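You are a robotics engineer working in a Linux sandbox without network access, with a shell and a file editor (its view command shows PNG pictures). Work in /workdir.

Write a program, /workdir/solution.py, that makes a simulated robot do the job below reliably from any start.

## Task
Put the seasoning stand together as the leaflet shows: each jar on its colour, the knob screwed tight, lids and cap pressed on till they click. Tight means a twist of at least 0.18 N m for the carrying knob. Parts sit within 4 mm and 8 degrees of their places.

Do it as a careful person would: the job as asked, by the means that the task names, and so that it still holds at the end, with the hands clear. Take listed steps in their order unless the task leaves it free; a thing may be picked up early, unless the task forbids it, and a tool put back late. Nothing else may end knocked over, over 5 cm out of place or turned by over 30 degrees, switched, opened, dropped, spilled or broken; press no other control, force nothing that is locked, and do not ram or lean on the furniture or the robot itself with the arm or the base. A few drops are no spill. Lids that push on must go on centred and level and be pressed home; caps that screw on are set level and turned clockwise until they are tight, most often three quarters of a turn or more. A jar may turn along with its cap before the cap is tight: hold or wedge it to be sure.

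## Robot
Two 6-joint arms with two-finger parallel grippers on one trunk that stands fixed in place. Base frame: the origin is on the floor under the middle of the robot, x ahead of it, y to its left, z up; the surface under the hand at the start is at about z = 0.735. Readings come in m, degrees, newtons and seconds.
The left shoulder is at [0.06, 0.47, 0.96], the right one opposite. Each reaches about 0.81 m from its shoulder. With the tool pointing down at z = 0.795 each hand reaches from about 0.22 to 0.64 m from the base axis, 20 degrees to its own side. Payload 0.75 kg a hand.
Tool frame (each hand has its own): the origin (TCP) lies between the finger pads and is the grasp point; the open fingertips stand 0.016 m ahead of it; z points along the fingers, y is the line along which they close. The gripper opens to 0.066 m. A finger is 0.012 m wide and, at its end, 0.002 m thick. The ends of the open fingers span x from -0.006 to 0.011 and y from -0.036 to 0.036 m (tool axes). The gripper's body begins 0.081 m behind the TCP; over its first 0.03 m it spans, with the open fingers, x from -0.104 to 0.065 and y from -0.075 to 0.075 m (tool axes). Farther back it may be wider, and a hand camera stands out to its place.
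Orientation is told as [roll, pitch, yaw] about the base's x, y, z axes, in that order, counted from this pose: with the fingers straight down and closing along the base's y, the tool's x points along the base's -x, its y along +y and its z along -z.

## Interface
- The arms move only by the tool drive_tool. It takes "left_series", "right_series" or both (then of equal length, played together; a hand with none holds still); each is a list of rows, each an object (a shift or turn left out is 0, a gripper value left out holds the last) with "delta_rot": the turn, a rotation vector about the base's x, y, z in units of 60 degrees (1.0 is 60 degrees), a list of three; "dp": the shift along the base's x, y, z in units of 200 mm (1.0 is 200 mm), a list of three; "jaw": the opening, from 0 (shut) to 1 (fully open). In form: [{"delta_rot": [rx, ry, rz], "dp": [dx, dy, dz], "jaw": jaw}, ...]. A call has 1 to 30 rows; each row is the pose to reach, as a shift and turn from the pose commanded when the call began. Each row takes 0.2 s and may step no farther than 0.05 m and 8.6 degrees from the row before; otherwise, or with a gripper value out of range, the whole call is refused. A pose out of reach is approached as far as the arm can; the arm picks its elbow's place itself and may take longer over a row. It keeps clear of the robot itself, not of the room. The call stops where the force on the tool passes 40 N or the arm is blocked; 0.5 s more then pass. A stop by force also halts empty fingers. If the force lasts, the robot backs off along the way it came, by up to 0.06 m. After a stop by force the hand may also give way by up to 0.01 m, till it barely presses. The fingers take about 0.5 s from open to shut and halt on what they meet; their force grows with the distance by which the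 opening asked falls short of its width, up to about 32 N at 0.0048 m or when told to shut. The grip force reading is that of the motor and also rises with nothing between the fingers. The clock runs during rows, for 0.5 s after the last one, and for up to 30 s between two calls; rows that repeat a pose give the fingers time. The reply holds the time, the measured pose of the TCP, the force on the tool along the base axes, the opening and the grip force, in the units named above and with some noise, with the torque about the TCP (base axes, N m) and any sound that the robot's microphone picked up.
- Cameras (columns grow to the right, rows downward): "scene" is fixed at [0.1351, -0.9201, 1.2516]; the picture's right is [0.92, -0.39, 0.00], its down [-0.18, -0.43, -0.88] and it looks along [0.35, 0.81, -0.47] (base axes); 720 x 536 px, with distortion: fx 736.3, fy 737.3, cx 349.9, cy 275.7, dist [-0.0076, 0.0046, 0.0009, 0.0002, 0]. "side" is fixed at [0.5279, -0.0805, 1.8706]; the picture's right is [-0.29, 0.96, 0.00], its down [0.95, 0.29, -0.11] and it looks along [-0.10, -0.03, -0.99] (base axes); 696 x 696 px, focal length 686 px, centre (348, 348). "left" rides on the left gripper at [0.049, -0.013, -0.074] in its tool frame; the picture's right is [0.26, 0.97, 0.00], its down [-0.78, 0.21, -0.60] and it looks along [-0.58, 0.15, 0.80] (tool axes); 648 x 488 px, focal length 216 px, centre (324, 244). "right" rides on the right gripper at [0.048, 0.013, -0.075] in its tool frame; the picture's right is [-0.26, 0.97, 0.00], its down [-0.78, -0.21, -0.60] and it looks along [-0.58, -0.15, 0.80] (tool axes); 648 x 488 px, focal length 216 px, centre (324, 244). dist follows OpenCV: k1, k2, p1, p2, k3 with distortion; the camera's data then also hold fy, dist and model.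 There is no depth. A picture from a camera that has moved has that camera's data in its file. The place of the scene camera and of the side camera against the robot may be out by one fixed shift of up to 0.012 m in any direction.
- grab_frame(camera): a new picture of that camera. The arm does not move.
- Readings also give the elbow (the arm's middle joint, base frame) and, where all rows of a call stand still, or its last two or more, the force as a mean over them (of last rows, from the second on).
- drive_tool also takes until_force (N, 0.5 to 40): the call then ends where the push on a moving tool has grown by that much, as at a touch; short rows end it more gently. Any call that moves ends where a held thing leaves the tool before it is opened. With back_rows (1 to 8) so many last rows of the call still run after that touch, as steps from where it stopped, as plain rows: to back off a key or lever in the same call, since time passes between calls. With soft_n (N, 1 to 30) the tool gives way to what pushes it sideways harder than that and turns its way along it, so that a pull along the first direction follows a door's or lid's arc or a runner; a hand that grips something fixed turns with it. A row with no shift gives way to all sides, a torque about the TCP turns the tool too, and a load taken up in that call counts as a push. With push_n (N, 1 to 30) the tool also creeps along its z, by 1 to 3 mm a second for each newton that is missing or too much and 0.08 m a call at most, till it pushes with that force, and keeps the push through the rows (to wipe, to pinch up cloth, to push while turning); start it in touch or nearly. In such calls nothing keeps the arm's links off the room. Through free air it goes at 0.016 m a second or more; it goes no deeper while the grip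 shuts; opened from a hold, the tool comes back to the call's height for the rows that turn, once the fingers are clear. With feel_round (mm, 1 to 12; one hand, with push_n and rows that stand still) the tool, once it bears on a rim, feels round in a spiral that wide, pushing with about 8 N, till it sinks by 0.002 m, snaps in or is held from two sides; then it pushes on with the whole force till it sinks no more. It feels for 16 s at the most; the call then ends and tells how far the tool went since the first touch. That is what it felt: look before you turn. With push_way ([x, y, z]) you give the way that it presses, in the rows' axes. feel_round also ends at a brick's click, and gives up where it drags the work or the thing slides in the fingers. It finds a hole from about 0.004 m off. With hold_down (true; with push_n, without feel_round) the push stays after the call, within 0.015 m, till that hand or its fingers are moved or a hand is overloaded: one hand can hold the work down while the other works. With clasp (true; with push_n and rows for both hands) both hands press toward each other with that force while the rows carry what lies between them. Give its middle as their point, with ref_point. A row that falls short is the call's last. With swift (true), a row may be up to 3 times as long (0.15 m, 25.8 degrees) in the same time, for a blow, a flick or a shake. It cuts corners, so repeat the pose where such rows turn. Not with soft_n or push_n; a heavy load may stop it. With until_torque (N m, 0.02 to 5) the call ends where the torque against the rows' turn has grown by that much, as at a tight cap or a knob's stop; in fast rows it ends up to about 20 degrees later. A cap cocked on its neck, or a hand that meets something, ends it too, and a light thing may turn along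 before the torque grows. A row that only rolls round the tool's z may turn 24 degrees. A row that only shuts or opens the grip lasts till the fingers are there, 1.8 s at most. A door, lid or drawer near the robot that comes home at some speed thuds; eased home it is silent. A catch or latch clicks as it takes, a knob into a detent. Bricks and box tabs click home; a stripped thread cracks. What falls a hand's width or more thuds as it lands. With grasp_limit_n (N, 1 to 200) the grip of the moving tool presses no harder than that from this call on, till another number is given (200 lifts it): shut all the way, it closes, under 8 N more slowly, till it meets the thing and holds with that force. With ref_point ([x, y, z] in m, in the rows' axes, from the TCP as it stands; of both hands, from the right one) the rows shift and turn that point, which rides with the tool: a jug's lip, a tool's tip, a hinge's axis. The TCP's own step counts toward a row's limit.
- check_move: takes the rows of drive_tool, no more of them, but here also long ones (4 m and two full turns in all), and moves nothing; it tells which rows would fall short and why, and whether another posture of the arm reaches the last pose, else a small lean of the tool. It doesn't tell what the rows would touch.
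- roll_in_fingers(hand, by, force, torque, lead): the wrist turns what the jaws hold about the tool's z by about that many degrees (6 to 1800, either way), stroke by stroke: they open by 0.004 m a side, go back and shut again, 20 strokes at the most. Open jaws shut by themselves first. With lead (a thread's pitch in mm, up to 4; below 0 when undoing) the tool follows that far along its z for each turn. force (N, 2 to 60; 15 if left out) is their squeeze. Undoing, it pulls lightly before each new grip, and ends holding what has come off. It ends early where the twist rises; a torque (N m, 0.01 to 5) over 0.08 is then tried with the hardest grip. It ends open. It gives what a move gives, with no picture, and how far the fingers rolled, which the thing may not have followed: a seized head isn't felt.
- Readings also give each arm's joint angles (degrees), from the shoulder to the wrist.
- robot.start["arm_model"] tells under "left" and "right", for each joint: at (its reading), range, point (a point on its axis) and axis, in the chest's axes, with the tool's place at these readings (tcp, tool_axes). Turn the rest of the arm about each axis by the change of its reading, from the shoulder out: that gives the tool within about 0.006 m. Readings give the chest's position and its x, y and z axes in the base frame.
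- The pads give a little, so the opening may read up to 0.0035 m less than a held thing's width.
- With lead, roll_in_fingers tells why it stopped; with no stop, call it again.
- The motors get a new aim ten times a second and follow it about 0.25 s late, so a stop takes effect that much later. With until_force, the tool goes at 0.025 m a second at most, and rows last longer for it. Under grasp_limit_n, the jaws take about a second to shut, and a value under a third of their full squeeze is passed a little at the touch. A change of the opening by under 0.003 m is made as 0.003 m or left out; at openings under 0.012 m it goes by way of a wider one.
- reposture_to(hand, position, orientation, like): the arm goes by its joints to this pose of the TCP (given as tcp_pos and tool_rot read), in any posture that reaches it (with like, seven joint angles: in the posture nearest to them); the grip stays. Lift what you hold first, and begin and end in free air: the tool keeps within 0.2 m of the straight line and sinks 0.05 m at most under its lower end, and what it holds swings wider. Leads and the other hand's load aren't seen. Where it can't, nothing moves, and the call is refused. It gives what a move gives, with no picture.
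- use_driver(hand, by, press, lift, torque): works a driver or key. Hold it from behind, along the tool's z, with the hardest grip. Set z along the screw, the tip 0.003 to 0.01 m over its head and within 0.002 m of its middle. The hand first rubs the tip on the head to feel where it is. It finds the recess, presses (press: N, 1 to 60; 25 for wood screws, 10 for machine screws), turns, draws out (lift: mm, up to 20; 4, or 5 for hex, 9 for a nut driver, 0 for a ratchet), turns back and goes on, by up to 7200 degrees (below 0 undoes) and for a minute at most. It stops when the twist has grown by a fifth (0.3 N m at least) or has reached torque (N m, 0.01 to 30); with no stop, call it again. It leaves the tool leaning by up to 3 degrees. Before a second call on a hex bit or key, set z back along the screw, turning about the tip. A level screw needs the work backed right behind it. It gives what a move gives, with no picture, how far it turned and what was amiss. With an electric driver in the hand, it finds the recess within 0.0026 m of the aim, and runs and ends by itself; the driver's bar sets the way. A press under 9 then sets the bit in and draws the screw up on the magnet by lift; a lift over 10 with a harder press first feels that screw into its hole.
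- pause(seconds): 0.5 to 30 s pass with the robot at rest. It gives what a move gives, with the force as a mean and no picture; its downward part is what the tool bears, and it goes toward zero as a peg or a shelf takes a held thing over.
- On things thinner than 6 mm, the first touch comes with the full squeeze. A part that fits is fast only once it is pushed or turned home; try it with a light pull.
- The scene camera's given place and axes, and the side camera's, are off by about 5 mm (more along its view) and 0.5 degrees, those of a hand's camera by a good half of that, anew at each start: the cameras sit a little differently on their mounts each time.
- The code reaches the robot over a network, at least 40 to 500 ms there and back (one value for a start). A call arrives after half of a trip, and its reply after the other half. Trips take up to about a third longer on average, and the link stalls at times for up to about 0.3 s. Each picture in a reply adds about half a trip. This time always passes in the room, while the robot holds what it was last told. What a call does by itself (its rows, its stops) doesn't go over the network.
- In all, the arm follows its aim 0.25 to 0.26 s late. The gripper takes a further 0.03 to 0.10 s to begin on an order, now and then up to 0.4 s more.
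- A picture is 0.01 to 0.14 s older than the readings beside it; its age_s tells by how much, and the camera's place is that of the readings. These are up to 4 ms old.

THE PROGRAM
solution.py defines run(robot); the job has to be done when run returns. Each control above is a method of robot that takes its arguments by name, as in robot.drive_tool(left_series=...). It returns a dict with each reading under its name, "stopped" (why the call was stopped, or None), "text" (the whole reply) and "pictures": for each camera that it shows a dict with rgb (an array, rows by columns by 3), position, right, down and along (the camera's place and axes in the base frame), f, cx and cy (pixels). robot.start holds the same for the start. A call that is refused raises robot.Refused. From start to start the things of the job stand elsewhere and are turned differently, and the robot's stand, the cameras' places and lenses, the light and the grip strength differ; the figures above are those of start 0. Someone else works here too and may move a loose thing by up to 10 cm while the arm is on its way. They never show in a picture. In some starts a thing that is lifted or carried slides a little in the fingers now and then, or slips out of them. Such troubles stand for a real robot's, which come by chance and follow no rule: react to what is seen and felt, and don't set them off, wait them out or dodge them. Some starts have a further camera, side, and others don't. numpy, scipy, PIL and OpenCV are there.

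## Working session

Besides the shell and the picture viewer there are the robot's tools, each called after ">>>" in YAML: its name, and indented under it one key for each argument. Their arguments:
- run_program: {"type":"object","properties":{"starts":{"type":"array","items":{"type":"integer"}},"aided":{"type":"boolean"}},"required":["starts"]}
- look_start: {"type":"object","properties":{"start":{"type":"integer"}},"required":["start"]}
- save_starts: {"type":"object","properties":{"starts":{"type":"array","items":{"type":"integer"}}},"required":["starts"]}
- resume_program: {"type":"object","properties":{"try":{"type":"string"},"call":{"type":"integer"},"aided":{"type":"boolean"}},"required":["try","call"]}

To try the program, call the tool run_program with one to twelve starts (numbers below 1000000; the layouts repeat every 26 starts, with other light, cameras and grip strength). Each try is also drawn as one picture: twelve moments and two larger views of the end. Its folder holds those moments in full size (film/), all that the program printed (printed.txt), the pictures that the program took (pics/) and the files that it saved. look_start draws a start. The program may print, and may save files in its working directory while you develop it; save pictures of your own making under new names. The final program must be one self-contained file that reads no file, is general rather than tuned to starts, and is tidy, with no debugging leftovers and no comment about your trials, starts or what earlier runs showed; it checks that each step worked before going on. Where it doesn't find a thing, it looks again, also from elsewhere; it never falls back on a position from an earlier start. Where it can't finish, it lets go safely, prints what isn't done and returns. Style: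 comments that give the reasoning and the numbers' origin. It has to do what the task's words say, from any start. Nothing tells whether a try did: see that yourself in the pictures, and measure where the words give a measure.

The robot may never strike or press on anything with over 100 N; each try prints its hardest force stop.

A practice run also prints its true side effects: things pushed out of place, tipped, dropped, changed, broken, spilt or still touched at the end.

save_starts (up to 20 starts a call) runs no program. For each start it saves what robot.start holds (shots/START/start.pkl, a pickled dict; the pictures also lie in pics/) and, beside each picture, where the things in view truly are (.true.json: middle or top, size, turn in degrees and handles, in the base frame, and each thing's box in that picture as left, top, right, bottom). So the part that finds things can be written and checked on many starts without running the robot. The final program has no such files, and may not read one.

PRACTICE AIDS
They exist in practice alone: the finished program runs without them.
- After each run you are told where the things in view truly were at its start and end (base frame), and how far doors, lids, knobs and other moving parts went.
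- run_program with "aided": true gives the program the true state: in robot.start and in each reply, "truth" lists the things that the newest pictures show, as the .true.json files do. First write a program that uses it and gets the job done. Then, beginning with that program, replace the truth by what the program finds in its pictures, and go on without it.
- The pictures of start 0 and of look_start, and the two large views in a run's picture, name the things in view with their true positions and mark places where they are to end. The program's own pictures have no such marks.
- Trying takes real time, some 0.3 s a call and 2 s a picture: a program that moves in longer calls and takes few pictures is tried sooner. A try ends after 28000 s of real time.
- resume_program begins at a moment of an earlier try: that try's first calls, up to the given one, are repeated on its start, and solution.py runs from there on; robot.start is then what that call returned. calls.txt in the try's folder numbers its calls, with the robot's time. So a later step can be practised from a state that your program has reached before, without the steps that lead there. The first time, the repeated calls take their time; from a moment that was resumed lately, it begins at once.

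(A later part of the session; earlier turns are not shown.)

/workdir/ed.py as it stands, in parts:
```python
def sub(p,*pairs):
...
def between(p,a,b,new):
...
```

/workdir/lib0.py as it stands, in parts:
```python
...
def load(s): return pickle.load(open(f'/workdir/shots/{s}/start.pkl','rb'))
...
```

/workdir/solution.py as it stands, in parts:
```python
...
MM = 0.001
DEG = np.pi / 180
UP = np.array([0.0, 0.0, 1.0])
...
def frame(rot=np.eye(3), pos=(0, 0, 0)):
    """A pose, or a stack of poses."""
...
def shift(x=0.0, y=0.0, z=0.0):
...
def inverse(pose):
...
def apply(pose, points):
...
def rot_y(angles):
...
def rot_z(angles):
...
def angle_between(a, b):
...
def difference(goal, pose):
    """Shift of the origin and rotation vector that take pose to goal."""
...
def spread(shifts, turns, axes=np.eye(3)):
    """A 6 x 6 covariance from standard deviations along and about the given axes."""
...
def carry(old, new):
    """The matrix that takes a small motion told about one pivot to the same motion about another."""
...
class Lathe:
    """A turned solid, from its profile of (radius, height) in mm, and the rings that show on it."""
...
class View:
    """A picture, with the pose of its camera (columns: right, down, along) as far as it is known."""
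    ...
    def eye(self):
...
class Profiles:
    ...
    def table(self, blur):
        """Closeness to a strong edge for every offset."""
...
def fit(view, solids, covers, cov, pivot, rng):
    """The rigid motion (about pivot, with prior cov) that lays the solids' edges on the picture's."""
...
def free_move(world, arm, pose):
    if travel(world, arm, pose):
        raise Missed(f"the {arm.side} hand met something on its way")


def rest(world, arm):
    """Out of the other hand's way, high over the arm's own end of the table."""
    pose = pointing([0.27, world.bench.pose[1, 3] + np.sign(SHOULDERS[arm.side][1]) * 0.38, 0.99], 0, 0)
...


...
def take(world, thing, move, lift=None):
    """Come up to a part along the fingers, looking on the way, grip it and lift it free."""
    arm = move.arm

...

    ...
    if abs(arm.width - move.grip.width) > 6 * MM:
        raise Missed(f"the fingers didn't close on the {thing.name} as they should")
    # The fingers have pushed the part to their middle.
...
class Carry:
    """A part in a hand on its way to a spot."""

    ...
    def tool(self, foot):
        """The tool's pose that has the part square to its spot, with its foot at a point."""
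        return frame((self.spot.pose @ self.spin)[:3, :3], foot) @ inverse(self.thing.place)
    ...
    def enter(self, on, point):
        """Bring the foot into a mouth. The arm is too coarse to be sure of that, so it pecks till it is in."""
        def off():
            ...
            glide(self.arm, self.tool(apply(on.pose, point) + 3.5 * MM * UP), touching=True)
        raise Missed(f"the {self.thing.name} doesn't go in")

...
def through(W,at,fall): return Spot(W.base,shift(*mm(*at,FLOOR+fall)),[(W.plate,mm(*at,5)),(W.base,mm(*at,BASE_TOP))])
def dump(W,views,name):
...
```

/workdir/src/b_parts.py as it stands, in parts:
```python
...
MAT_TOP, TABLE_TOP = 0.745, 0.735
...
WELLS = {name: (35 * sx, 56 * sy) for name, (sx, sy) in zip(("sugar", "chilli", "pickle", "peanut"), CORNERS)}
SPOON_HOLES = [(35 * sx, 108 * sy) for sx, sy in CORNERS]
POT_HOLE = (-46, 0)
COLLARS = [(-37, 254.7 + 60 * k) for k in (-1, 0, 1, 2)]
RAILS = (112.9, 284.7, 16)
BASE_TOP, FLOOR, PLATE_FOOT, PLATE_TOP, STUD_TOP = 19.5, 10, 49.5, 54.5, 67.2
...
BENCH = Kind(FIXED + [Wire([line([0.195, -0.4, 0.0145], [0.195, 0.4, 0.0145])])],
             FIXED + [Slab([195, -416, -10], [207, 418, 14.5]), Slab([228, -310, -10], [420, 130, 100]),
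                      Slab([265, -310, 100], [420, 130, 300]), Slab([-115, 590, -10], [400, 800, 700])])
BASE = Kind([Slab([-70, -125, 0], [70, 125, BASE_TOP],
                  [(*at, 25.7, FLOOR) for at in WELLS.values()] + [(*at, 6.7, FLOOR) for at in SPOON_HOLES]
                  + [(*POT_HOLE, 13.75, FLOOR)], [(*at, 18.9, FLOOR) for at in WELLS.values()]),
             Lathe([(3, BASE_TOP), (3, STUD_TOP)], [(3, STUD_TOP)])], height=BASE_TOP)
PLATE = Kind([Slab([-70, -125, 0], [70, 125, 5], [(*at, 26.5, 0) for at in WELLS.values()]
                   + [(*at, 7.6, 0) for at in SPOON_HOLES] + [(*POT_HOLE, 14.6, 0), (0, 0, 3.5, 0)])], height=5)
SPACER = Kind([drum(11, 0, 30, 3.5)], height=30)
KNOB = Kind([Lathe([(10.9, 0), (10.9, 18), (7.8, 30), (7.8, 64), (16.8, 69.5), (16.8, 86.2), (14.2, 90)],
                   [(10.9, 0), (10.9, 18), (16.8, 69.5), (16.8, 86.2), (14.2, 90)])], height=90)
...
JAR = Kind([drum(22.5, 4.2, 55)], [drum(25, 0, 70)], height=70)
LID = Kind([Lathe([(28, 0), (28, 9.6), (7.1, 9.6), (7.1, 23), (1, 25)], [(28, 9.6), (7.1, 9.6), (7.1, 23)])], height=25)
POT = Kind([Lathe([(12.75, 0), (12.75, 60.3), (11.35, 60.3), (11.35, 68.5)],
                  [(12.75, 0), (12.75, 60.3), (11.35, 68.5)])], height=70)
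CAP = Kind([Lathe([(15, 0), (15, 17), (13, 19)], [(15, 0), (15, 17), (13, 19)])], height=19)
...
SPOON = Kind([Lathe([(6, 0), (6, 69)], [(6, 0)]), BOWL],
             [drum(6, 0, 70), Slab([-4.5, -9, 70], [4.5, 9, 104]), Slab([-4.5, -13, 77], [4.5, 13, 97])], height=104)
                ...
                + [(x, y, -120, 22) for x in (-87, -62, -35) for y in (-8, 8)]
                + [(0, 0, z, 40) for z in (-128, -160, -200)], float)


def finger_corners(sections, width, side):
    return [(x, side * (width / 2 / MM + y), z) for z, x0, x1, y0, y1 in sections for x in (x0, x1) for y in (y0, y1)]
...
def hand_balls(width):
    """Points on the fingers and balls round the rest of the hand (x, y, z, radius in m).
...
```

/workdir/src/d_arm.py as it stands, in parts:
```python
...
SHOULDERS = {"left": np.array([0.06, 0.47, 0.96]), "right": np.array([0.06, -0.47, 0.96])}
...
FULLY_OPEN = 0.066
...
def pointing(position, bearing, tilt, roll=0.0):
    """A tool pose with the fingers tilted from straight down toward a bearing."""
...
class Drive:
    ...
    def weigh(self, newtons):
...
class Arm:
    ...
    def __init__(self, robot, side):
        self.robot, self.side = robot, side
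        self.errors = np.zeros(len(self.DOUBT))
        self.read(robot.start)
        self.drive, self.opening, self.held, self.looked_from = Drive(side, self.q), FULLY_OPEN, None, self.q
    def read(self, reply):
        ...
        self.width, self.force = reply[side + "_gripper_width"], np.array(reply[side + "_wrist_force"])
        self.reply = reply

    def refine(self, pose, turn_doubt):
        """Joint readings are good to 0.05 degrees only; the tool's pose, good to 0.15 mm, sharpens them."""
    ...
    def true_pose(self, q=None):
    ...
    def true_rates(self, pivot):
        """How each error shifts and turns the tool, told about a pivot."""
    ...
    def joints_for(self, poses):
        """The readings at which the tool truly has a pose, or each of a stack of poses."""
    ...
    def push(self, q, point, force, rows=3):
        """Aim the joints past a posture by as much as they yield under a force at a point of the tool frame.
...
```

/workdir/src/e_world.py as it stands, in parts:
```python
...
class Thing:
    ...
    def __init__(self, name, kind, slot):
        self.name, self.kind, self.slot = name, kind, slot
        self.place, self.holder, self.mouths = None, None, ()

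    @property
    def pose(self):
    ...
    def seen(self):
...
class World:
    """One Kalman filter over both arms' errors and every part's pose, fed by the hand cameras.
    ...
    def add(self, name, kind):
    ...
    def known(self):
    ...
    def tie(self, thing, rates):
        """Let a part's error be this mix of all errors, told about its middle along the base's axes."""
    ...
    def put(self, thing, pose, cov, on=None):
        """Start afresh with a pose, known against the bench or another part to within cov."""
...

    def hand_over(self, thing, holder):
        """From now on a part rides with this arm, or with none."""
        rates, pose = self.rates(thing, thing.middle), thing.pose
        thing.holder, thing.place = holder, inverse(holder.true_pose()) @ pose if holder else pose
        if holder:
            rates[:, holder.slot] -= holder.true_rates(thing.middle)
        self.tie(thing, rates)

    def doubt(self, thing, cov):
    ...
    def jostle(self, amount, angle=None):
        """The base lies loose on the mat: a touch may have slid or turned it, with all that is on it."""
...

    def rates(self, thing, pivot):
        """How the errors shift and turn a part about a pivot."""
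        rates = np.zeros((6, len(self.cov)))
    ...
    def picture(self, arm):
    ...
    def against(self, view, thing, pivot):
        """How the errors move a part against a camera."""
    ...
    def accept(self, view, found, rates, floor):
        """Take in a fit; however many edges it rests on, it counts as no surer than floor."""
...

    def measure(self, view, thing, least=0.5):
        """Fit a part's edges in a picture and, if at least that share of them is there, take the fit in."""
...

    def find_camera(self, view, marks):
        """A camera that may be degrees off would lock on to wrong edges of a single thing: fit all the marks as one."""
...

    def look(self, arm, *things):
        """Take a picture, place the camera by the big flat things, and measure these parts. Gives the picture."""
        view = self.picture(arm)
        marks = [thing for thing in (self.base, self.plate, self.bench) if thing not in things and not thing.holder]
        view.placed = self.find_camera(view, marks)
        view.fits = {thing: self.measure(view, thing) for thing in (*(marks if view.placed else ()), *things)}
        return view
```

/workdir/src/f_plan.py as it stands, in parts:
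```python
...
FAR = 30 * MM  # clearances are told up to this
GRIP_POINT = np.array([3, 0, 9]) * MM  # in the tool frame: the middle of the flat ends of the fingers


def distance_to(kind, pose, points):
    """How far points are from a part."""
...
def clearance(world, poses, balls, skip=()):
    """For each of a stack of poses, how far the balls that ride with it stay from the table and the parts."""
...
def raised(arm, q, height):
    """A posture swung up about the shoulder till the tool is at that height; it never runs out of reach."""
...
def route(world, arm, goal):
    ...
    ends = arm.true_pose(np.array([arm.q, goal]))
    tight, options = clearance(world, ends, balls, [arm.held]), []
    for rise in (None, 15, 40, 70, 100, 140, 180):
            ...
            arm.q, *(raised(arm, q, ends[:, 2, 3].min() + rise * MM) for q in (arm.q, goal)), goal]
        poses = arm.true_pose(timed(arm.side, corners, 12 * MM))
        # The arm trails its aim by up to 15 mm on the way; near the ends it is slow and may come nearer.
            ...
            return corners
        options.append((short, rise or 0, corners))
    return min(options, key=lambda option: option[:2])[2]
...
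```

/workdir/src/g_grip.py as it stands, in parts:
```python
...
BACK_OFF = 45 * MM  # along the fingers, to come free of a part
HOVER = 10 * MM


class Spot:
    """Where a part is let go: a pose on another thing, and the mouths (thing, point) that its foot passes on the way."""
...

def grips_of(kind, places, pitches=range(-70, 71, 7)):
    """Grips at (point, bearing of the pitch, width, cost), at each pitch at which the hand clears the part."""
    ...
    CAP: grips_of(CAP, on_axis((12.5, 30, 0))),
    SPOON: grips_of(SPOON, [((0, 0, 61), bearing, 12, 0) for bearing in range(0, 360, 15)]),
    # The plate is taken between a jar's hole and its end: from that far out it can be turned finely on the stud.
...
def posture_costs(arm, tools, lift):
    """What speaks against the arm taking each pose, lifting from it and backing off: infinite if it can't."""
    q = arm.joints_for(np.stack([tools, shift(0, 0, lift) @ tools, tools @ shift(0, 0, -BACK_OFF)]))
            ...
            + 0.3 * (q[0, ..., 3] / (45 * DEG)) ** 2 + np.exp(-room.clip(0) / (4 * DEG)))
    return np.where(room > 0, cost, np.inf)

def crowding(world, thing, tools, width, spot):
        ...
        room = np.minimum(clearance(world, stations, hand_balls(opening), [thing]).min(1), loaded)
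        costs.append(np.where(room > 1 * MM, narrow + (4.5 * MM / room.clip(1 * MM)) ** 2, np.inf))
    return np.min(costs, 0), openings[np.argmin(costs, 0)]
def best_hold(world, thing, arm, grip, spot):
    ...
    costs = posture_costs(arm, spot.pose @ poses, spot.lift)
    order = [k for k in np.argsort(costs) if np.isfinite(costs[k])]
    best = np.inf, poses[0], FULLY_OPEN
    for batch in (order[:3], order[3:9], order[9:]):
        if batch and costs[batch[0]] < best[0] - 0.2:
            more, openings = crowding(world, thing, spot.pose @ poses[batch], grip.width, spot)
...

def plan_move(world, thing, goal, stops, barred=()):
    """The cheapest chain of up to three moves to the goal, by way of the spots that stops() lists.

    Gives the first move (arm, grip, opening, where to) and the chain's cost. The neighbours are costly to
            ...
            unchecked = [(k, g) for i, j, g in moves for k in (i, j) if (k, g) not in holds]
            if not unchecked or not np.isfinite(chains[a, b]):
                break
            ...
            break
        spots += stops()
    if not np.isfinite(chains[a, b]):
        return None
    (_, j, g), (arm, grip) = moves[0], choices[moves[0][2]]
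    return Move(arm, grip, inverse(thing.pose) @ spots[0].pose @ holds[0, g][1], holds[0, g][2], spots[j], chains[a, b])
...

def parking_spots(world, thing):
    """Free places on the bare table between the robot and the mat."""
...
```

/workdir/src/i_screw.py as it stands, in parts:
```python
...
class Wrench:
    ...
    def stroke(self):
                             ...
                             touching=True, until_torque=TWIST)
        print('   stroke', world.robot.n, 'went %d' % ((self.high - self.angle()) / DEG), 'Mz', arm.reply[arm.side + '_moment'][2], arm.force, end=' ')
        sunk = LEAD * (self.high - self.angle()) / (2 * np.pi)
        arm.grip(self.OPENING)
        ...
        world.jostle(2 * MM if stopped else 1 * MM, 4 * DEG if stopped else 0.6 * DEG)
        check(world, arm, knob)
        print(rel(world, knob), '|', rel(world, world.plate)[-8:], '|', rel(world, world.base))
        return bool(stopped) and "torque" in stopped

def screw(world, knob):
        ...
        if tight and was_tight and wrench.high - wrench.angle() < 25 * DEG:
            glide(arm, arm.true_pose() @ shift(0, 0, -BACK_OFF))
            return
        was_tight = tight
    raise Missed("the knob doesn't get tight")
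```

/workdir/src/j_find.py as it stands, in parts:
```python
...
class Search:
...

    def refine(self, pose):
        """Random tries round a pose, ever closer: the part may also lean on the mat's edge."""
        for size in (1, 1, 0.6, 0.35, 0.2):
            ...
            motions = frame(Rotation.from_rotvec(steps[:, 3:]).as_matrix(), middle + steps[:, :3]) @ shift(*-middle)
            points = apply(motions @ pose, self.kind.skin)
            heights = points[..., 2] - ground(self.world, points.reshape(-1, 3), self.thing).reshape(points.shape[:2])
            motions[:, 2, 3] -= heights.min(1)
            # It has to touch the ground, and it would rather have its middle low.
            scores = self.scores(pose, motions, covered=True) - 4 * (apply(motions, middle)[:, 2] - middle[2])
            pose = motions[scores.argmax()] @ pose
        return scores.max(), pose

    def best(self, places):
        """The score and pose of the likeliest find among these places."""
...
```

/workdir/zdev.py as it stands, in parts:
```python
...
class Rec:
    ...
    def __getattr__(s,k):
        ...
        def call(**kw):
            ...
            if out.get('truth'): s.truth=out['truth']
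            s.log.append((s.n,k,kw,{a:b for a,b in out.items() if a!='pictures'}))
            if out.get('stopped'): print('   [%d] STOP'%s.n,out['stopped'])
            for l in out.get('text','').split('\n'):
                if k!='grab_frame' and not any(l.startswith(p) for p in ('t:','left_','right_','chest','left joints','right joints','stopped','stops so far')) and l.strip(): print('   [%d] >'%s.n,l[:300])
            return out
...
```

```bash
cd /workdir && cp -r src src_bak1 && python - <<'E'
from ed import *
# ---- arm: count clicks
sub('src/d_arm.py','''        self.errors = np.zeros(len(self.DOUBT))
''','''        self.errors, self.clicks = np.zeros(len(self.DOUBT)), 0
''','''        self.reply = reply
''','''        self.reply = reply
        self.clicks += any(sound in str(reply.get("heard")) for sound in ("snap", "click"))
''')
# ---- world
sub('src/e_world.py','''    def hand_over(self, thing, holder):
        """From now on a part rides with this arm, or with none."""
        rates, pose = self.rates(thing, thing.middle), thing.pose
        thing.holder, thing.place = holder, inverse(holder.true_pose()) @ pose if holder else pose
        if holder:
            rates[:, holder.slot] -= holder.true_rates(thing.middle)
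        self.tie(thing, rates)
''','''    def hand_over(self, thing, pose, arm):
        """From now on a part rides with an arm."""
        rates = self.rates(thing, thing.middle)
        rates[:, arm.slot] -= arm.true_rates(thing.middle)
        thing.holder, thing.place = arm, inverse(arm.true_pose()) @ pose
        self.tie(thing, rates)
''','''    def rates(self, thing, pivot):
''','''    def loosen(self, thing, amount):
        """Allow for a part having moved by about so much, in the ways that it can."""
        if thing.holder:  # it swings most easily about the line along which the fingers close
            tool = thing.holder.true_pose()
            rates = carry(apply(tool, GRIP_POINT), thing.middle)
            cov = spread([amount, amount / 3, amount], np.array([1, 3, 1]) * DEG * amount / MM, tool[:3, :3])
            self.doubt(thing, rates @ cov @ rates.T)
        elif thing is self.base:
            self.jostle(amount)
        elif thing is self.plate:
            self.doubt(thing, spread(np.array([1, 1, 0.3]) * amount, np.array([0.1, 0.1, 0.5]) * DEG * amount / MM))
        else:
            self.doubt(thing, spread(amount, 1.3 * DEG * amount / MM))

    def rates(self, thing, pivot):
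''')
between('src/e_world.py','    def measure(self','    def find_camera','''    def measure(self, view, thing, bold=True):
        """Fit a part's edges in a picture and, if half of them are there, take the fit in.

        It may have slid, been pushed or been moved. So wider fits are tried too, and win if they are clearly better.
        """
        pivot = view.eye if thing is self.bench else thing.middle
        rates, covers = self.against(view, thing, pivot), self.covers(view, thing)
        floor = spread(0.15 * MM, 0.08 * DEG if thing.kind in (BENCH, BASE, PLATE) else 0.3 * DEG)
        before, options = self.cov, []
        for amount, price in ((0, 0), (2 * MM, 0.06), (6 * MM, 0.13)):
            self.cov = before.copy()
            self.loosen(thing, amount)
            found = fit(view, thing.seen(), covers, 1.5 * rates @ self.cov @ rates.T + floor, pivot, self.rng)
            options.append((found.share - price, amount, found, self.cov))
            if not bold or found.count < 25 or max(options)[0] > 0.8 - 2 * price:
                break
        worth, amount, found, cov = max(options)
        self.cov = cov if worth >= 0.5 else before
        if worth >= 0.5:
            self.accept(view, found, rates, floor)
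        return found._replace(share=worth)

''')
between('src/e_world.py','    def look(self',None,'''    def look(self, arm, *things):
        """Take a picture, place the camera by the big flat things, and measure these parts. Gives the picture."""
        view = self.picture(arm)
        marks = [thing for thing in (self.base, self.plate, self.bench) if not thing.holder]
        view.placed = self.find_camera(view, marks)
        view.fits = {thing: self.measure(view, thing, thing in things)
                     for thing in dict.fromkeys([*(marks if view.placed else ()), *things])}
        return view
''')
sub('src/b_parts.py','''def finger_corners(''','''GRIP_POINT = np.array([3, 0, 9]) * MM  # in the tool frame: the middle of the flat ends of the fingers


def finger_corners(''','''for z in (-128, -160, -200)], float)


GRIP''','''for z in (-128, -160, -200)], float)
GRIP''')
# ---- routes
sub('src/f_plan.py','''GRIP_POINT = np.array([3, 0, 9]) * MM  # in the tool frame: the middle of the flat ends of the fingers
''','''OVER_ALL = MAT_TOP + 100 * MM  # higher than any loose part, wherever someone may have put it
''')
between('src/f_plan.py','    tight, options = clear','        poses = arm.true_pose(timed','''    tight, options, lowest = clearance(world, ends, balls, [arm.held]), [], ends[:, 2, 3].min()
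    if np.linalg.norm(ends[0, :2, 3] - ends[1, :2, 3]) > 60 * MM:
        lowest = max(lowest, OVER_ALL + (ends[:, None, 2, 3] - apply(ends, balls[:, :3])[..., 2] + balls[:, 3]).max())
    for rise in np.array([0, 15, 40, 70, 100, 140, 180]) * MM:
        corners = [arm.q, *(raised(arm, q, lowest + rise) for q in (arm.q, goal)), goal]
''')
sub('src/f_plan.py','options.append((short, rise or 0, corners))','options.append((short, rise, corners))')
# ---- grips
between('src/g_grip.py','class Spot:','def grips_of','''class Mouth(namedtuple("Mouth", "on point play")):
    """An opening on a thing that a part's foot has to find, and the play round the foot in it (mm)."""

    @property
    def place(self):
        return apply(self.on.pose, np.array(self.point) * MM)


class Spot:
    """A pose on another thing, the mouths that a part's foot passes on its way there, and how far it may fall."""

    def __init__(self, on, offset, mouths=(), fall=0.0):
        self.on, self.offset, self.mouths, self.fall = on, offset, mouths, fall

    @property
    def seat(self):
        return self.on.pose @ self.offset

    @property
    def pose(self):
        return shift(0, 0, self.fall) @ self.seat

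    @property
    def lift(self):
        """How far the part has to rise to be free."""
        return max([mouth.place[2] - self.pose[2, 3] for mouth in self.mouths] + [15 * MM]) + HOVER

    def holds(self, thing):
        """Whether a part sits here, with a little to spare of the 4 mm and 8 degrees that are allowed."""
        seat = self.seat
        return (not thing.holder and angle_between(thing.pose[:3, 2], seat[:3, 2]) < 7 * DEG
                and np.linalg.norm(thing.pose[:3, 3] - seat[:3, 3]) < 3.8 * MM)


''')
sub('src/g_grip.py','''for bearing in range(0, 360, 15)]),''','''for bearing in range(0, 360, 15)], range(-27, 64, 9)),''',
'''HOVER = 10 * MM
''','''HOVER = 10 * MM
NO_WAY = 100  # the cost of what can't be done; it grows on with how much is missing
''',
'''lifting from it and backing off: infinite if it can't."""''','''lifting from it and backing off."""''',
'''    return np.where(room > 0, cost, np.inf)''','''    return np.where(room > 0, cost, NO_WAY - 10 * room / DEG)''',
'''(4.5 * MM / room.clip(1 * MM)) ** 2, np.inf))''','''(4.5 * MM / room.clip(1 * MM)) ** 2, NO_WAY - 10 * room / MM))''',
'''    order = [k for k in np.argsort(costs) if np.isfinite(costs[k])]
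    best = np.inf, poses[0], FULLY_OPEN
''','''    order, best = np.argsort(costs), (np.inf, poses[0], FULLY_OPEN)
''','''        if batch and costs''','''        if len(batch) and costs''',
'''if not unchecked or not np.isfinite(chains[a, b]):''','''if not unchecked or chains[a, b] > 0.8 * NO_WAY:''',
'''    if not np.isfinite(chains[a, b]):
        return None
''','''    if chains[a, b] > 0.8 * NO_WAY:
        return Move(*[None] * 5, NO_WAY)
''',
'''def plan_move(world, thing, goal, stops, barred=()):
    """The cheapest chain of up to three moves to the goal, by way of the spots that stops() lists.
''','''def plan_move(world, thing, goal, barred=()):
    """The cheapest chain of up to three moves to the goal; grips that have failed count as dearer.
''','spots += stops()','spots += free_holes(world, thing) if thing.kind is SPOON else parking_spots(world, thing)',
'''def parking_spots(world, thing):''','''def stand_hole(world, at, plays):
    """A place in the stand: through the plate, into the base."""
    return Spot(world.base, shift(*np.r_[at, FLOOR] * MM),
                (Mouth(world.plate, (*at, 5), plays[0]), Mouth(world.base, (*at, BASE_TOP), plays[1])), 3 * MM)


def collar(world, at):
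    return Spot(world.bench, shift(*np.r_[at, 0] * MM), (Mouth(world.bench, (*at, 15.5), 1.0),), 3 * MM)


def free_holes(world, thing):
    """A spoon can't stand by itself; it is handed on by way of an empty hole or collar."""
    spots = [stand_hole(world, at, (1.6, 0.7)) for at in SPOON_HOLES] + [collar(world, at) for at in COLLARS]
    return [spot for spot in spots if min(np.linalg.norm((other.pose - spot.pose)[:2, 3]) for other in world.known()) > 20 * MM]


def parking_spots(world, thing):''')
E
cat > src/h_hand.py <<'E'


# ---------------------------------------------------------------- taking and setting down

class Missed(Exception):
    """Something didn't go as planned; the parts that it names have to be looked for again."""

    def __init__(self, why, *lost):
        super().__init__(why)
        self.lost = lost


def feel_load(arm):
    if arm.held and arm.width < max(arm.held_width - 7 * MM, arm.held_width / 2):
        raise Missed(f"the {arm.held.name} slipped out of the fingers", arm.held)


def free_move(world, arm, pose):
    stopped = travel(world, arm, pose)
    feel_load(arm)
    if stopped and "reach" not in stopped:
        raise Missed(f"the {arm.side} hand met something on its way")


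def rest(world, arm):
    """Out of the other hand's way, high over the arm's own end of the table."""
    pose = pointing([0.27, world.bench.pose[1, 3] + np.sign(SHOULDERS[arm.side][1]) * 0.38, 0.99], 0, 0)
    if np.linalg.norm(difference(pose, arm.true_pose())[:3]) > 30 * MM:
        free_move(world, arm, pose)


def check(world, arm, *things):
    """Look at parts, which have to be about where they are expected as far as they are in sight."""
    feel_load(arm)
    view = world.look(arm, *things)
    lost = [thing for thing in things if view.fits[thing].share < 0.5 and view.fits[thing].count >= 12]
    if lost:
        raise Missed(f"the {lost[0].name} isn't seen where it was", *lost)
    return view


def mind_neighbours(world, view, point):
    """Before the hand goes down among loose parts, see that they still stand where they stood."""
    moved = []
    for other in world.known()[3:]:
        if not (other in world.stand or other.holder or other in view.fits) and np.linalg.norm(other.middle - point) < 0.14:
            world.loosen(other, 1 * MM)
            found = world.measure(view, other)
            if found.count > 25 and found.share < 0.35 and other.alarms < 2:
                other.alarms += 1
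                moved.append(other)
    if moved:
        raise Missed(f"the {moved[0].name} has been moved", *moved)


def back_off(arm):
    glide(arm, arm.true_pose() @ shift(0, 0, -BACK_OFF))


def take(world, thing, move):
    """Come up to a part along the fingers, looking on the way, grip it and lift it free."""
    arm = move.arm

    def tool(back=0.0):
        return thing.pose @ move.tool @ shift(0, 0, -back)

    rest(world, world.other(arm))
    arm.opening = move.opening
    free_move(world, arm, tool(BACK_OFF))
    world.loosen(thing, 0.5 * MM)
    mind_neighbours(world, check(world, arm, thing), thing.middle)
    for back in (22 * MM, 0):
        glide(arm, tool(back))
        check(world, arm, thing)
    settle(arm, tool())
    lift = Spot(thing, np.eye(4), thing.mouths).lift
    arm.grip(0)
    if abs(arm.width - move.grip.width) > 6 * MM:
        arm.grip(move.opening)
        back_off(arm)
        raise Missed(f"the fingers didn't close on the {thing.name} as they should", thing)
    # The fingers have pushed the part to their middle.
    pose = arm.true_pose()
    aside = apply(inverse(pose) @ tool(), GRIP_POINT)[1]
    world.hand_over(thing, frame(pos=-aside * pose[:3, 1]) @ thing.pose, arm)
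    world.doubt(thing, spread(0.8 * MM, 1 * DEG))
    if thing in world.stand:
        world.stand.remove(thing)
    if any(mouth.on in world.stand for mouth in thing.mouths):
        world.jostle(1 * MM)
    arm.held, arm.held_width, arm.held_opening = thing, arm.width, move.opening
    arm.drive.weigh(0.6)
    glide(arm, shift(0, 0, lift) @ pose)
    world.loosen(thing, 1 * MM)
    check(world, arm, thing)
    thing.mouths = ()


class Carry:
    """A part in a hand on its way to a spot."""

    def __init__(self, world, thing, spot):
        self.world, self.thing, self.arm, self.spot = world, thing, thing.holder, spot
        grip = Grip(inverse(thing.place), self.arm.held_width + 1 * MM, 0)
        self.cost, hold, self.opening = best_hold(world, thing, self.arm, grip, spot)
        self.spin = hold @ thing.place

    def tool(self, foot):
        """The tool's pose that has the part square to its spot, with its foot at a point."""
        return frame((self.spot.pose @ self.spin)[:3, :3], foot) @ inverse(self.thing.place)

    def look(self, shaken=0.15 * MM):
        world = self.world
        world.loosen(self.thing, shaken)
        others = [thing for thing in (world.base, self.spot.on) if thing in world.stand and self.spot.on in world.stand]
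        if others:
            world.jostle(shaken / 2)
        if self.spot.on.kind in (JAR, POT):
            world.loosen(self.spot.on, shaken / 3)
        return check(world, self.arm, *others, self.thing)

    def move(self, foot, within, **options):
        inch(self.arm, self.tool(foot), self.thing.place[:3, 3], np.array([within, within, 1.5 * MM]), **options)
        feel_load(self.arm)

    def approach(self):
        free_move(self.world, self.arm, self.tool(self.spot.pose[:3, 3] + self.spot.lift * UP))
        mind_neighbours(self.world, self.look(1 * MM), self.spot.pose[:3, 3])

    def hover(self, mouth, aside):
        """Hold the foot just over a mouth, as nearly centred as the play calls for."""
        within = max(0.6, 0.55 * mouth.play) * MM
        for _ in range(3):
            settle(self.arm, self.tool(mouth.place + aside + 3 * MM * UP), self.thing.place[:3, 3],
                   np.array([within, within, 1.4 * MM]), tries=3)
            self.look()
            if np.linalg.norm((self.thing.pose[:3, 3] - mouth.place - aside)[:2]) < within + 0.3 * MM:
                return

    def enter(self, mouth):
        """Bring the foot into a mouth. The arm is too coarse to be sure of that, so it pecks till it is in."""
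        def depth():
            return mouth.place[2] - self.thing.pose[2, 3]

        first = mouth.place
        for attempt in range(14):
            aside = 0.1 * MM * attempt * rot_z(2.4 * attempt)[0]  # an ever wider spiral
            self.hover(mouth, aside)
            for deep in (4 * MM, 6.5 * MM):
                self.move(mouth.place + aside - deep * UP, 0.5 * MM, pace=2.5 * MM, touching=True)
                if not 0.5 * MM < depth() < 4 * MM:
                    break
            self.look(0.7 * MM)
            if depth() > 3 * MM:
                return
            glide(self.arm, self.tool(mouth.place + 3.5 * MM * UP), touching=True)
            if np.linalg.norm(mouth.place - first) > 10 * MM:
                break
        raise Missed(f"the {self.thing.name} doesn't go in")

    def lower(self):
        for _ in range(2):
            if self.thing.pose[2, 3] - self.spot.pose[2, 3] > 1 * MM:
                glide(self.arm, self.tool(self.spot.pose[:3, 3]), pace=6 * MM, touching=True)
        feel_load(self.arm)

    def press(self):
        """Push straight down, ever harder, till it clicks. Gives whether it did."""
        arm, foot = self.arm, self.thing.place[:3, 3]
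        q, clicks, start = arm.q, arm.clicks, self.thing.pose[:2, 3]
        for force in range(6, 35, 4):  # such fits take 5 to 25 N
            stopped = arm.push(q, foot, -force * UP)
            if stopped or arm.clicks > clicks or np.linalg.norm(self.thing.pose[:2, 3] - start) > 4 * MM:
                break
        arm.push(q, foot, 0 * UP)
        return arm.clicks > clicks

    def let_go(self):
        world, arm, thing, spot = self.world, self.arm, self.thing, self.spot
        pose = spot.seat @ self.spin
        if not spot.mouths:
            pose[:2, 3] = thing.pose[:2, 3]
        arm.grip(self.opening)
        arm.drive.weigh(0)
        world.put(thing, pose, spread(0.8 * MM, (0.5 if thing is world.plate else 1.2) * DEG), spot.on)
        arm.held, thing.mouths = None, spot.mouths
        if spot.on in world.stand:
            world.stand.append(thing)
            world.jostle(0.5 * MM)
        back_off(arm)
        check(world, arm, *[world.base][:thing in world.stand], thing)

    def set_down(self):
        """Take the part to its spot and leave it there; one that goes on a jar or the pot is pressed home."""
        clicks = self.arm.clicks
        self.approach()
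        for mouth in self.spot.mouths:
            self.enter(mouth)
        self.lower()
        if self.spot.on.kind in (JAR, POT):
            for _ in range(3):
                if self.arm.clicks > clicks or self.press():
                    break
                self.look(1 * MM)
                self.move(self.spot.pose[:3, 3], 0.5 * MM, touching=True)
            self.thing.fast = self.arm.clicks > clicks
        self.let_go()
E
python - <<'E'
from ed import *
sub('src/e_world.py','''        self.place, self.holder, self.mouths = None, None, ()
''','''        self.place, self.holder, self.mouths = None, None, ()
        self.fast, self.alarms = False, 0  # clicked home or screwed tight; how often it seemed to have been moved
''')
sub('src/i_screw.py','''        print('   stroke', world.robot.n, 'went %d' % ((self.high - self.angle()) / DEG), 'Mz', arm.reply[arm.side + '_moment'][2], arm.force, end=' ')
''','','''        check(world, arm, knob)
        print(rel(world, knob), '|', rel(world, world.plate)[-8:], '|', rel(world, world.base))
''','''        check(world, arm, world.base, knob)
''','''            glide(arm, arm.true_pose() @ shift(0, 0, -BACK_OFF))
            return
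        was_tight = tight
    raise Missed("the knob doesn't get tight")''','''            knob.fast = True
            break
        was_tight = tight
    back_off(arm)''')
between('src/j_find.py','    def best(self',None,'''    def right_way_round(self, pose):
        """A lying jar's contents look alike from both ends; the empty neck of the glass tells where its mouth is.

        The spacer is alike at both ends, and easier to stand up if its top lies toward the robot.
        """
        def neck(pose):
            outlines, shown = np.array([outline_scores(view, [(NECK, pose)], np.eye(4)[None], 60, [(JAR.seen[0], pose)])
                                        for view in self.views])[..., 0].T
            weights = self.colour(pose[None])[1][:, 0] * shown * (outlines != 0)
            return outlines @ weights / (weights.sum() + 0.1)

        if pose[2, 2] > 0.5 or self.kind not in (JAR, SPACER):
            return pose
        other = pose @ frame(rot_y(np.pi), [0, 0, self.kind.seen[0].profile[:, 1].sum()])
        return max(pose, other, key=neck if self.kind is JAR else lambda pose: -pose[0, 2])

    def best(self, places, hints=()):
        """The score and pose of the likeliest find among these places, or at one of the poses hinted at."""
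        found = [self.refine(pose) for _, pose in self.candidates(places)[:6]] + [self.refine(pose, False) for pose in hints]
        score, pose = max(found, key=lambda find: find[0], default=(0, np.eye(4)))
        return score, self.right_way_round(pose)


def viewpoint(world, point, away):
    """The arm and pose that point at a place from so far away with least strain. There the fingers don't hide it."""
    options = []
    for arm in world.arms:
        way = point - SHOULDERS[arm.side]
        poses = np.array([pointing(point, np.arctan2(way[1], way[0]) * share, tilt * DEG) @ shift(0, 0, -away)
                          for share in (0.4, 0.7, 1) for tilt in range(0, 51, 5)])
        costs = posture_costs(arm, poses, 0) + np.where(clearance(world, poses, hand_balls(FULLY_OPEN)) < FAR, 9, 0)
        options.append((costs.min(), arm.side, arm, poses[costs.argmin()]))
    return min(options)[2:]


def look_round(world, places, away=0.2):
    """Pictures of places on the bench (x, y in mm) from above, all placed by the bench as it is known in the end."""
    places = np.clip(places, [-190, -450], [130, 300]) * MM
    stations, views = [viewpoint(world, apply(world.bench.pose, [x, y, 0]), away) for x, y in places], []
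    for arm in dict.fromkeys(arm for arm, _ in stations):
        rest(world, world.other(arm))
        arm.opening = FULLY_OPEN
        for pose in (pose for user, pose in stations if user is arm):
            free_move(world, arm, pose)
            view = world.look(arm)
            if view.placed:
                views.append((view, inverse(world.bench.pose) @ view.pose))
    for view, pose in views:
        view.pose = world.bench.pose @ pose
    return [view for view, _ in views]


# A picture shows about 180 by 400 mm of the table clear of the fingers, so these show every place at least twice.
# Each arm begins where the base or the plate is in sight, which place its camera best.
STATIONS = [(-40, -60), (-40, 140), (-40, 300), (110, 260), (130, 90), (130, -80), (130, -240), (130, -400), (0, -400),
            (0, -240), (-140, -400), (-140, -260), (-140, -120), (-140, 40)]
SURE = 0.31  # the score of a find: true ones reach 0.33 to 0.6, look-alikes 0.3 at the most


def locate(world, thing, views, places, hints=()):
    """Search pictures for a part and, if it is there, note its pose. Gives whether it was found."""
    score, pose = Search(world, views, thing).best(places, hints)
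    if thing.kind is JAR and score > 0.2 and pose[2, 2] < 0.5:  # its glass shows only from close by
        middle, axis = apply(inverse(world.bench.pose), apply(pose, JAR.middle))[:2] / MM, pose[:2, 2]
        close = look_round(world, [middle + reach * axis - [15, 0] for reach in (-45, 0, 45)], 0.14)
        score, pose = Search(world, close, thing).best(grid(-0.03, 0.03, -0.03, 0.03, 4 * MM) + apply(pose, JAR.middle))
    if score > SURE:
        world.put(thing, pose, spread(2.5 * MM, (1 if thing is world.plate else 3) * DEG))
    return score > SURE


def whole_table(world):
    return apply(world.bench.pose, grid(-0.23, 0.25, -0.56, 0.44, 4 * MM))


def find_again(world, thing, spots=()):
    """Look for a part round where it was last, then everywhere. It may also be in or on top of one of the spots."""
    was, mouths = thing.pose, thing.mouths
    hints = [was] + [shift(0, 0, up) @ spot.seat for spot in spots for up in (0, 9.5 * MM)]
    middle, near = thing.middle, grid(-0.15, 0.15, -0.15, 0.15, 4 * MM)
    thing.holder, thing.place, thing.mouths = None, was if thing is world.plate else None, ()
    if thing in world.stand:
        world.stand.remove(thing)
    places = apply(inverse(world.bench.pose), middle)[:2] / MM + [(-70, -60), (50, -60), (50, 60), (-70, 60)]
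    if (locate(world, thing, look_round(world, places), near + middle, hints)
            or locate(world, thing, look_round(world, STATIONS), whole_table(world), hints)):
        for pose, passed in [(was, mouths)] + [(spot.seat, spot.mouths) for spot in spots]:
            if passed and np.linalg.norm((thing.pose - pose)[:2, 3]) < 6 * MM:
                thing.mouths = passed
        if any(mouth.on in world.stand for mouth in thing.mouths):
            world.stand.append(thing)
    return thing.place is not None


def survey(world):
    """Find the bench, then every part. The most striking ones come first, so the plainer can't be taken for them."""
    bench = world.bench
    bench.place = find_bench(View(world.robot.start["pictures"]["scene"]))
    world.doubt(bench, spread([20 * MM, 20 * MM, 0], [0, 0, 1 * DEG]))
    world.put(world.base, bench.pose, spread([3 * MM, 3 * MM, 0], [0, 0, 1 * DEG]))
    world.put(world.plate, bench.pose @ shift(*np.array(RAILS) * MM), spread([3 * MM, 3 * MM, 0.5 * MM], [0, 0, 1 * DEG]))
    for k, at in enumerate(COLLARS):
        spoon, spot = world.add(f"spoon {k + 1}", SPOON), collar(world, at)
        world.put(spoon, spot.seat, spread([0.7 * MM, 0.7 * MM, 0.3 * MM], [1.5 * DEG, 1.5 * DEG, 4 * DEG]))
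        spoon.mouths = spot.mouths
    kinds = {"pot": POT, "cap": CAP, "pickle jar": JAR, "chilli jar": JAR, "sugar jar": JAR,
             **{f"lid {k + 1}": LID for k in range(4)}, "knob": KNOB, "peanut jar": JAR, "spacer": SPACER}
    missing = [world.add(name, kind) for name, kind in kinds.items()]
    for away in (0.2, 0.16):
        if missing:
            views = look_round(world, STATIONS, away)
            missing = [thing for thing in missing if not locate(world, thing, views, whole_table(world))]
''')
sub('src/j_find.py','''    def refine(self, pose):
        """Random tries round a pose, ever closer: the part may also lean on the mat's edge."""''','''    def refine(self, pose, grounded=True):
        """Random tries round a pose, ever closer: the part may also lean on the mat's edge."""''',
'''            points = apply(motions @ pose, self.kind.skin)
            heights = points[..., 2] - ground(self.world, points.reshape(-1, 3), self.thing).reshape(points.shape[:2])
            motions[:, 2, 3] -= heights.min(1)
            # It has to touch the ground, and it would rather have its middle low.
            scores = self.scores(pose, motions, covered=True) - 4 * (apply(motions, middle)[:, 2] - middle[2])
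''','''            if grounded:  # it has to touch the ground, and would rather have its middle low
                points = apply(motions @ pose, self.kind.skin)
                under = ground(self.world, points.reshape(-1, 3), self.thing).reshape(points.shape[:2])
                motions[:, 2, 3] -= (points[..., 2] - under).min(1)
            scores = self.scores(pose, motions, covered=True) - 4 * grounded * (apply(motions, middle)[:, 2] - middle[2])
''')
sub('src/b_parts.py','''LID = Kind''','''NECK = Lathe([(25, 55), (25, 58), (23.7, 60), (23.7, 70)], [(23.7, 70)])
LID = Kind''')
E
cat > src/k_job.py <<'E'


# ---------------------------------------------------------------- the job

def leaflet(world):
    """The steps in the leaflet's order: which parts would do, and where one of them goes.

    The hands lean in from the robot's side, so within a step the far places are filled first.
    """
    def named(name):
        return [thing for thing in world.things if thing.name.startswith(name)]

    def on_stud(height, play, fall):
        return Spot(world.base, shift(0, 0, height * MM), (Mouth(world.base, (0, 0, STUD_TOP), play),), fall * MM)

    def on_top(name, height, rim, play):
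        return Spot(*named(name), shift(0, 0, height * MM), (Mouth(*named(name), (0, 0, rim), play),), 1 * MM)

    jars = ("peanut", "pickle", "chilli", "sugar")
    return [(named("spacer"), on_stud(BASE_TOP, 0.5, 2)), (named("plate"), on_stud(PLATE_FOOT, 0.5, 0)),
            (named("knob"), on_stud(60, 0.5, 0)),  # the thread takes at this height
            *[(named(jar), stand_hole(world, WELLS[jar], (1.5, 0.7))) for jar in jars],
            *[(named("lid"), on_top(jar, 62, 70, 1.5)) for jar in jars],
            *[(named("spoon"), stand_hole(world, SPOON_HOLES[k], (1.6, 0.7))) for k in (2, 0, 3, 1)],
            (named("pot"), stand_hole(world, POT_HOLE, (1.8, 1.0))), (named("cap"), on_top("pot", 62.5, 70.5, 0.6))]


def fetch_early(world, steps):
    """Think the job through. Gives a part that the growing stand would put out of reach, and a place for it."""
    def ease(thing):
        spot = Spot(thing, inverse(thing.pose) @ squared(thing.kind, thing.pose))
        return min(best_hold(world, thing, arm, grip, spot)[0] for arm in world.arms for grip in GRIPS[thing.kind][::2])

    places = {thing: thing.place for thing in world.things}
    now = {thing: ease(thing) for thing in world.known() if thing.kind in (LID, POT, CAP, KNOB, JAR)}
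    free, left = {thing: parking_spots(world, thing) for thing in now}, world.known()
    try:
        for parts, goal in steps:
            costs = {thing: ease(thing) if thing in now else 0 for thing in parts if thing in left}
            if not costs or goal.on.place is None:
                continue
            thing = min(costs, key=costs.get)
            if thing in now and costs[thing] > now[thing] + 1.5 and now[thing] < NO_WAY:
                options = []
                for spot in free[thing]:
                    if spot.pose[2, 2] > 0.5:
                        thing.place = spot.pose
                        options.append((plan_move(world, thing, goal).cost, spot))
                return thing, min(options, key=lambda option: option[0], default=(0, None))[1]
            thing.place = goal.seat
            left.remove(thing)
        return None, None
    finally:
        for thing, place in places.items():
            thing.place = place


def empty_hands(world):
    """Put down what a hand still holds, on a free place if it can be reached, and take both hands clear."""
    for arm in world.arms:
        thing = arm.held
        if thing and arm.width > arm.held_width / 2:
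            glide(arm, shift(0, 0, np.clip(MAT_TOP + 85 * MM - thing.pose[2, 3], 0, 60 * MM)) @ arm.true_pose(), touching=True)
            spots = free_holes(world, thing) if thing.kind is SPOON else parking_spots(world, thing)
            if thing is world.plate:
                spots = [Spot(world.bench, shift(*np.array(RAILS) * MM))]
            min((Carry(world, thing, spot) for spot in spots), key=lambda carry: carry.cost).set_down()
        elif thing:
            thing.holder, thing.place, arm.held = None, thing.pose, None
            arm.drive.weigh(0)
            arm.grip(arm.held_opening)
            back_off(arm)


def recover(world, trouble, goal):
    print(f"{trouble}; trying again")
    lost = set(trouble.lost)
    for _ in range(3):
        try:
            empty_hands(world)
            for thing in sorted(lost, key=world.things.index):
                if thing is world.base:
                    world.jostle(10 * MM)
                    look_round(world, STATIONS[:2])
                else:
                    find_again(world, thing, [goal] if goal else [])
                lost.remove(thing)
            return
        except Missed as more:
            print(f"{more}; trying again")
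            lost |= set(more.lost)


def bring(world, parts, goal):
    """Get one of the parts to a spot, whatever goes wrong on the way. Gives the part, or None."""
    barred = []
    for _ in range(10):
        move = None
        try:
            for thing in parts:
                if thing.place is not None and goal.holds(thing):
                    return thing
            moves = {thing: plan_move(world, thing, goal, barred) for thing in parts if thing.place is not None}
            thing = min(moves, key=lambda thing: moves[thing].cost, default=None)
            if not thing or moves[thing].cost >= NO_WAY:
                return None
            move = moves[thing]
            take(world, thing, move)
            Carry(world, thing, move.to).set_down()
            if move.to is goal and not goal.mouths:
                return thing
        except Missed as trouble:
            barred += [(move.arm, id(move.grip))] if move and not trouble.lost else []
            recover(world, trouble, goal)
    return None


def tighten(world, knob):
    for _ in range(4):
        try:
            screw(world, knob)
        except Missed as trouble:
            recover(world, trouble, None)
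        if knob.fast:
            return


def assemble(world, steps, done):
    for _ in range(4):
        thing, spot = fetch_early(world, steps) if not done else (None, None)
        if not spot or not bring(world, [thing], spot):
            break
    for parts, goal in steps[len(done):]:
        thing = bring(world, [part for part in parts if part not in done], goal)
        if thing and thing.kind is KNOB:
            tighten(world, thing)
        done.append(thing)
        if not thing or thing.kind in (KNOB, LID, CAP) and not thing.fast:
            print(f"Not done: the {parts[0].name}")
            if parts[0].kind in (SPACER, PLATE):
                return


def main(robot):
    world = World(robot)
    survey(world)
    assemble(world, leaflet(world), [])
    for arm in world.arms:
        rest(world, arm)
E
python - <<'E'
from ed import *
between('zdev.py','def save(W,name):','def named(','''class _P(pickle.Pickler):
    def persistent_id(s,o):
        if isinstance(o,Rec): return 'robot'
        if isinstance(o,Kind): return next(k for k,v in KINDS.items() if v is o)
        if isinstance(o,type) and o.__name__ in ('World','Arm','Drive','Thing','Mouth','Spot'): return 'class '+o.__name__
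class _U(pickle.Unpickler):
    def persistent_load(s,p): return s.robot if p=='robot' else globals()[p[6:]] if p.startswith('class ') else KINDS[p]
def save(W,name,extra=None):
    with open(name+'.state','wb') as f: _P(f).dump((W.robot.n,W,extra))
KINDS=dict(bench=BENCH,base=BASE,plate=PLATE,spacer=SPACER,knob=KNOB,sugar=JAR,chilli=JAR,pickle=JAR,peanut=JAR,lid=LID,pot=POT,cap=CAP,spoon=SPOON)
def restore(robot,path):
    u=_U(open(path,'rb')); u.robot=robot; n,W,extra=u.load()
    if robot: robot.n=n
    return W,extra
''')
between('zdev.py','def from_truth','def tell','')
between('zdev.py','def desc(',None,'''def desc(t,m):
    if m.arm is None: return 'NONE'
    T=t.pose@m.tool; q=m.arm.joints_for(T); gp=apply(m.grip.pose,GRIP_POINT)
    return '%s(z%.1f): %s at%s pitch %d q%s op %d cost %.1f to %s z%.1f'%(t.name,t.pose[2,2],m.arm.side,(gp/MM).round(),round(np.arcsin(-m.grip.pose[2,0])/DEG),(q/DEG).round(),m.opening/MM,m.cost,(m.to.pose[:3,3]/MM).round(),m.to.pose[2,2])
''')
E
cat > zlog.py <<'E'
_F=[None]
def log(*a):
    if _F[0] is None: _F[0]=open('log.txt','w')
    print(_R[0].n,*a,file=_F[0],flush=True)
_R=[None]; STAT=[]
def wrap_fn(owner,name,before=None,after=None):
    f=owner[name] if isinstance(owner,dict) else getattr(owner,name)
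    def g(*a,**k):
        if before: before(*a,**k)
        r=f(*a,**k)
        if after: after(r,*a,**k)
        return r
    if isinstance(owner,dict): owner[name]=g
    else: setattr(owner,name,g)
G=globals()
def truth_of(W,t):
    T=[x for x in (W.robot.truth or []) if t.name.split()[0] in x['name'] and ('lid' in x['name'])==(t.kind is LID)]
    if not T: return ''
    x=min(T,key=lambda x:np.linalg.norm(x['centre']-t.middle)); return ' TRUE d%s tilt %s yaw %s'%(((x['centre']-t.middle)/MM).round(),x['tilt'],x['yaw'])
wrap_fn(G,'take',lambda W,t,m:log('TAKE',desc(t,m)),lambda r,W,t,m:log('  held',inhand(t),m.arm.width))
wrap_fn(G,'locate',None,lambda r,W,t,*a:log('LOCATE',t.name,r,*([(t.middle/MM).round(),'axis',t.pose[:3,2].round(2).tolist(),truth_of(W,t)] if r else [])))
wrap_fn(Search,'best',None,lambda r,S,*a:log('  best',S.thing.name,'%.2f'%r[0]))
wrap_fn(G,'fetch_early',None,lambda r,W,s:log('EARLY',r[0] and r[0].name,r[1] and r[1].pose[:3,3]/MM))
wrap_fn(G,'recover',lambda W,tr,g:log('RECOVER',tr,[t.name for t in tr.lost]))
wrap_fn(Carry,'__init__',None,None)
wrap_fn(Carry,'approach',lambda c:log('  carry cost %.1f q'%c.cost,(c.arm.joints_for(c.tool(c.spot.pose[:3,3]))/DEG).round(),'op',round(c.opening/MM)))
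def _off(c,m): return (c.thing.pose[:3,3]-m.place)/MM
_M=[None]
wrap_fn(Carry,'enter',lambda c,m:_M.__setitem__(0,m),lambda r,c,m:log('  in',m.on.name,_off(c,m),inhand(c.thing)))
wrap_fn(Carry,'hover',None,lambda r,c,m,a:log('    hover',_off(c,m),'tilt',np.arcsin(c.thing.pose[:2,2])/DEG))
wrap_fn(Carry,'move',None,lambda r,c,*a,**k:log('      sunk',_off(c,_M[0]),'F',c.arm.force.round()))
wrap_fn(Carry,'press',None,lambda r,c:log('  press',r,_off(c,_M[0]),'F',c.arm.force.round()))
wrap_fn(Carry,'let_go',None,lambda r,c:log('  DONE',rel(c.world,c.thing),'|',rel(c.world,c.world.base),truth_of(c.world,c.thing)))
wrap_fn(Wrench,'stroke',None,lambda r,w:log('   stroke',r,'went %d'%((w.high-w.angle())/DEG),rel(w.world,w.knob),'|',rel(w.world,w.world.plate)[-8:],'|',rel(w.world,w.world.base)))
wrap_fn(World,'look',None,lambda v,W,a,*th:log('        look',' '.join('%s %d/%d'%(t.name,f.share*100,f.count) for t,f in v.fits.items())))
_DONE=[]
wrap_fn(G,'bring',lambda W,p,g:(save(W,'b%04d'%W.robot.n,[t and t.name for t in _DONE]),log('BRING',p[0].name)),None)
RESUME=None
def run(robot):
    R=_R[0]=Rec(robot); W=None
    try:
        if RESUME:
            W,names=restore(R,RESUME); _DONE.extend(n and named(W,n) for n in names)
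            for a in W.arms: a.read(robot.start)
        else:
            W=World(R); survey(W)
        assemble(W,leaflet(W),_DONE)
        for a in W.arms: rest(W,a)
    except Exception: log(traceback.format_exc()); print(traceback.format_exc()[-400:])
    pickle.dump(R.log,open('log.pkl','wb')); print('done',sum(map(bool,_DONE)),'calls',R.n,'real',round(time.time()-R.t0),'cpu',round(time.process_time()))
E
python - <<'E'
from ed import *
sub('zdev.py',"print('   [%d] STOP'%s.n,out['stopped'])","log('   STOP',out['stopped'][:110])","print('   [%d] >'%s.n,l[:300])","log('   >',l[:200])",
"s.log.append((s.n,k,kw,{a:b for a,b in out.items() if a!='pictures'}))","s.log.append((s.n,k,kw,{a:b for a,b in out.items() if a not in('pictures','text')}))\n            if s.n>3500: raise KeyboardInterrupt")
sub('zlog.py','except Exception: log','except BaseException: log')
E
./mk.sh zlog.py; python -m pyflakes solution.py 2>/dev/null | head; python -c "
import solution"
```

```text
2095 solution.py
```

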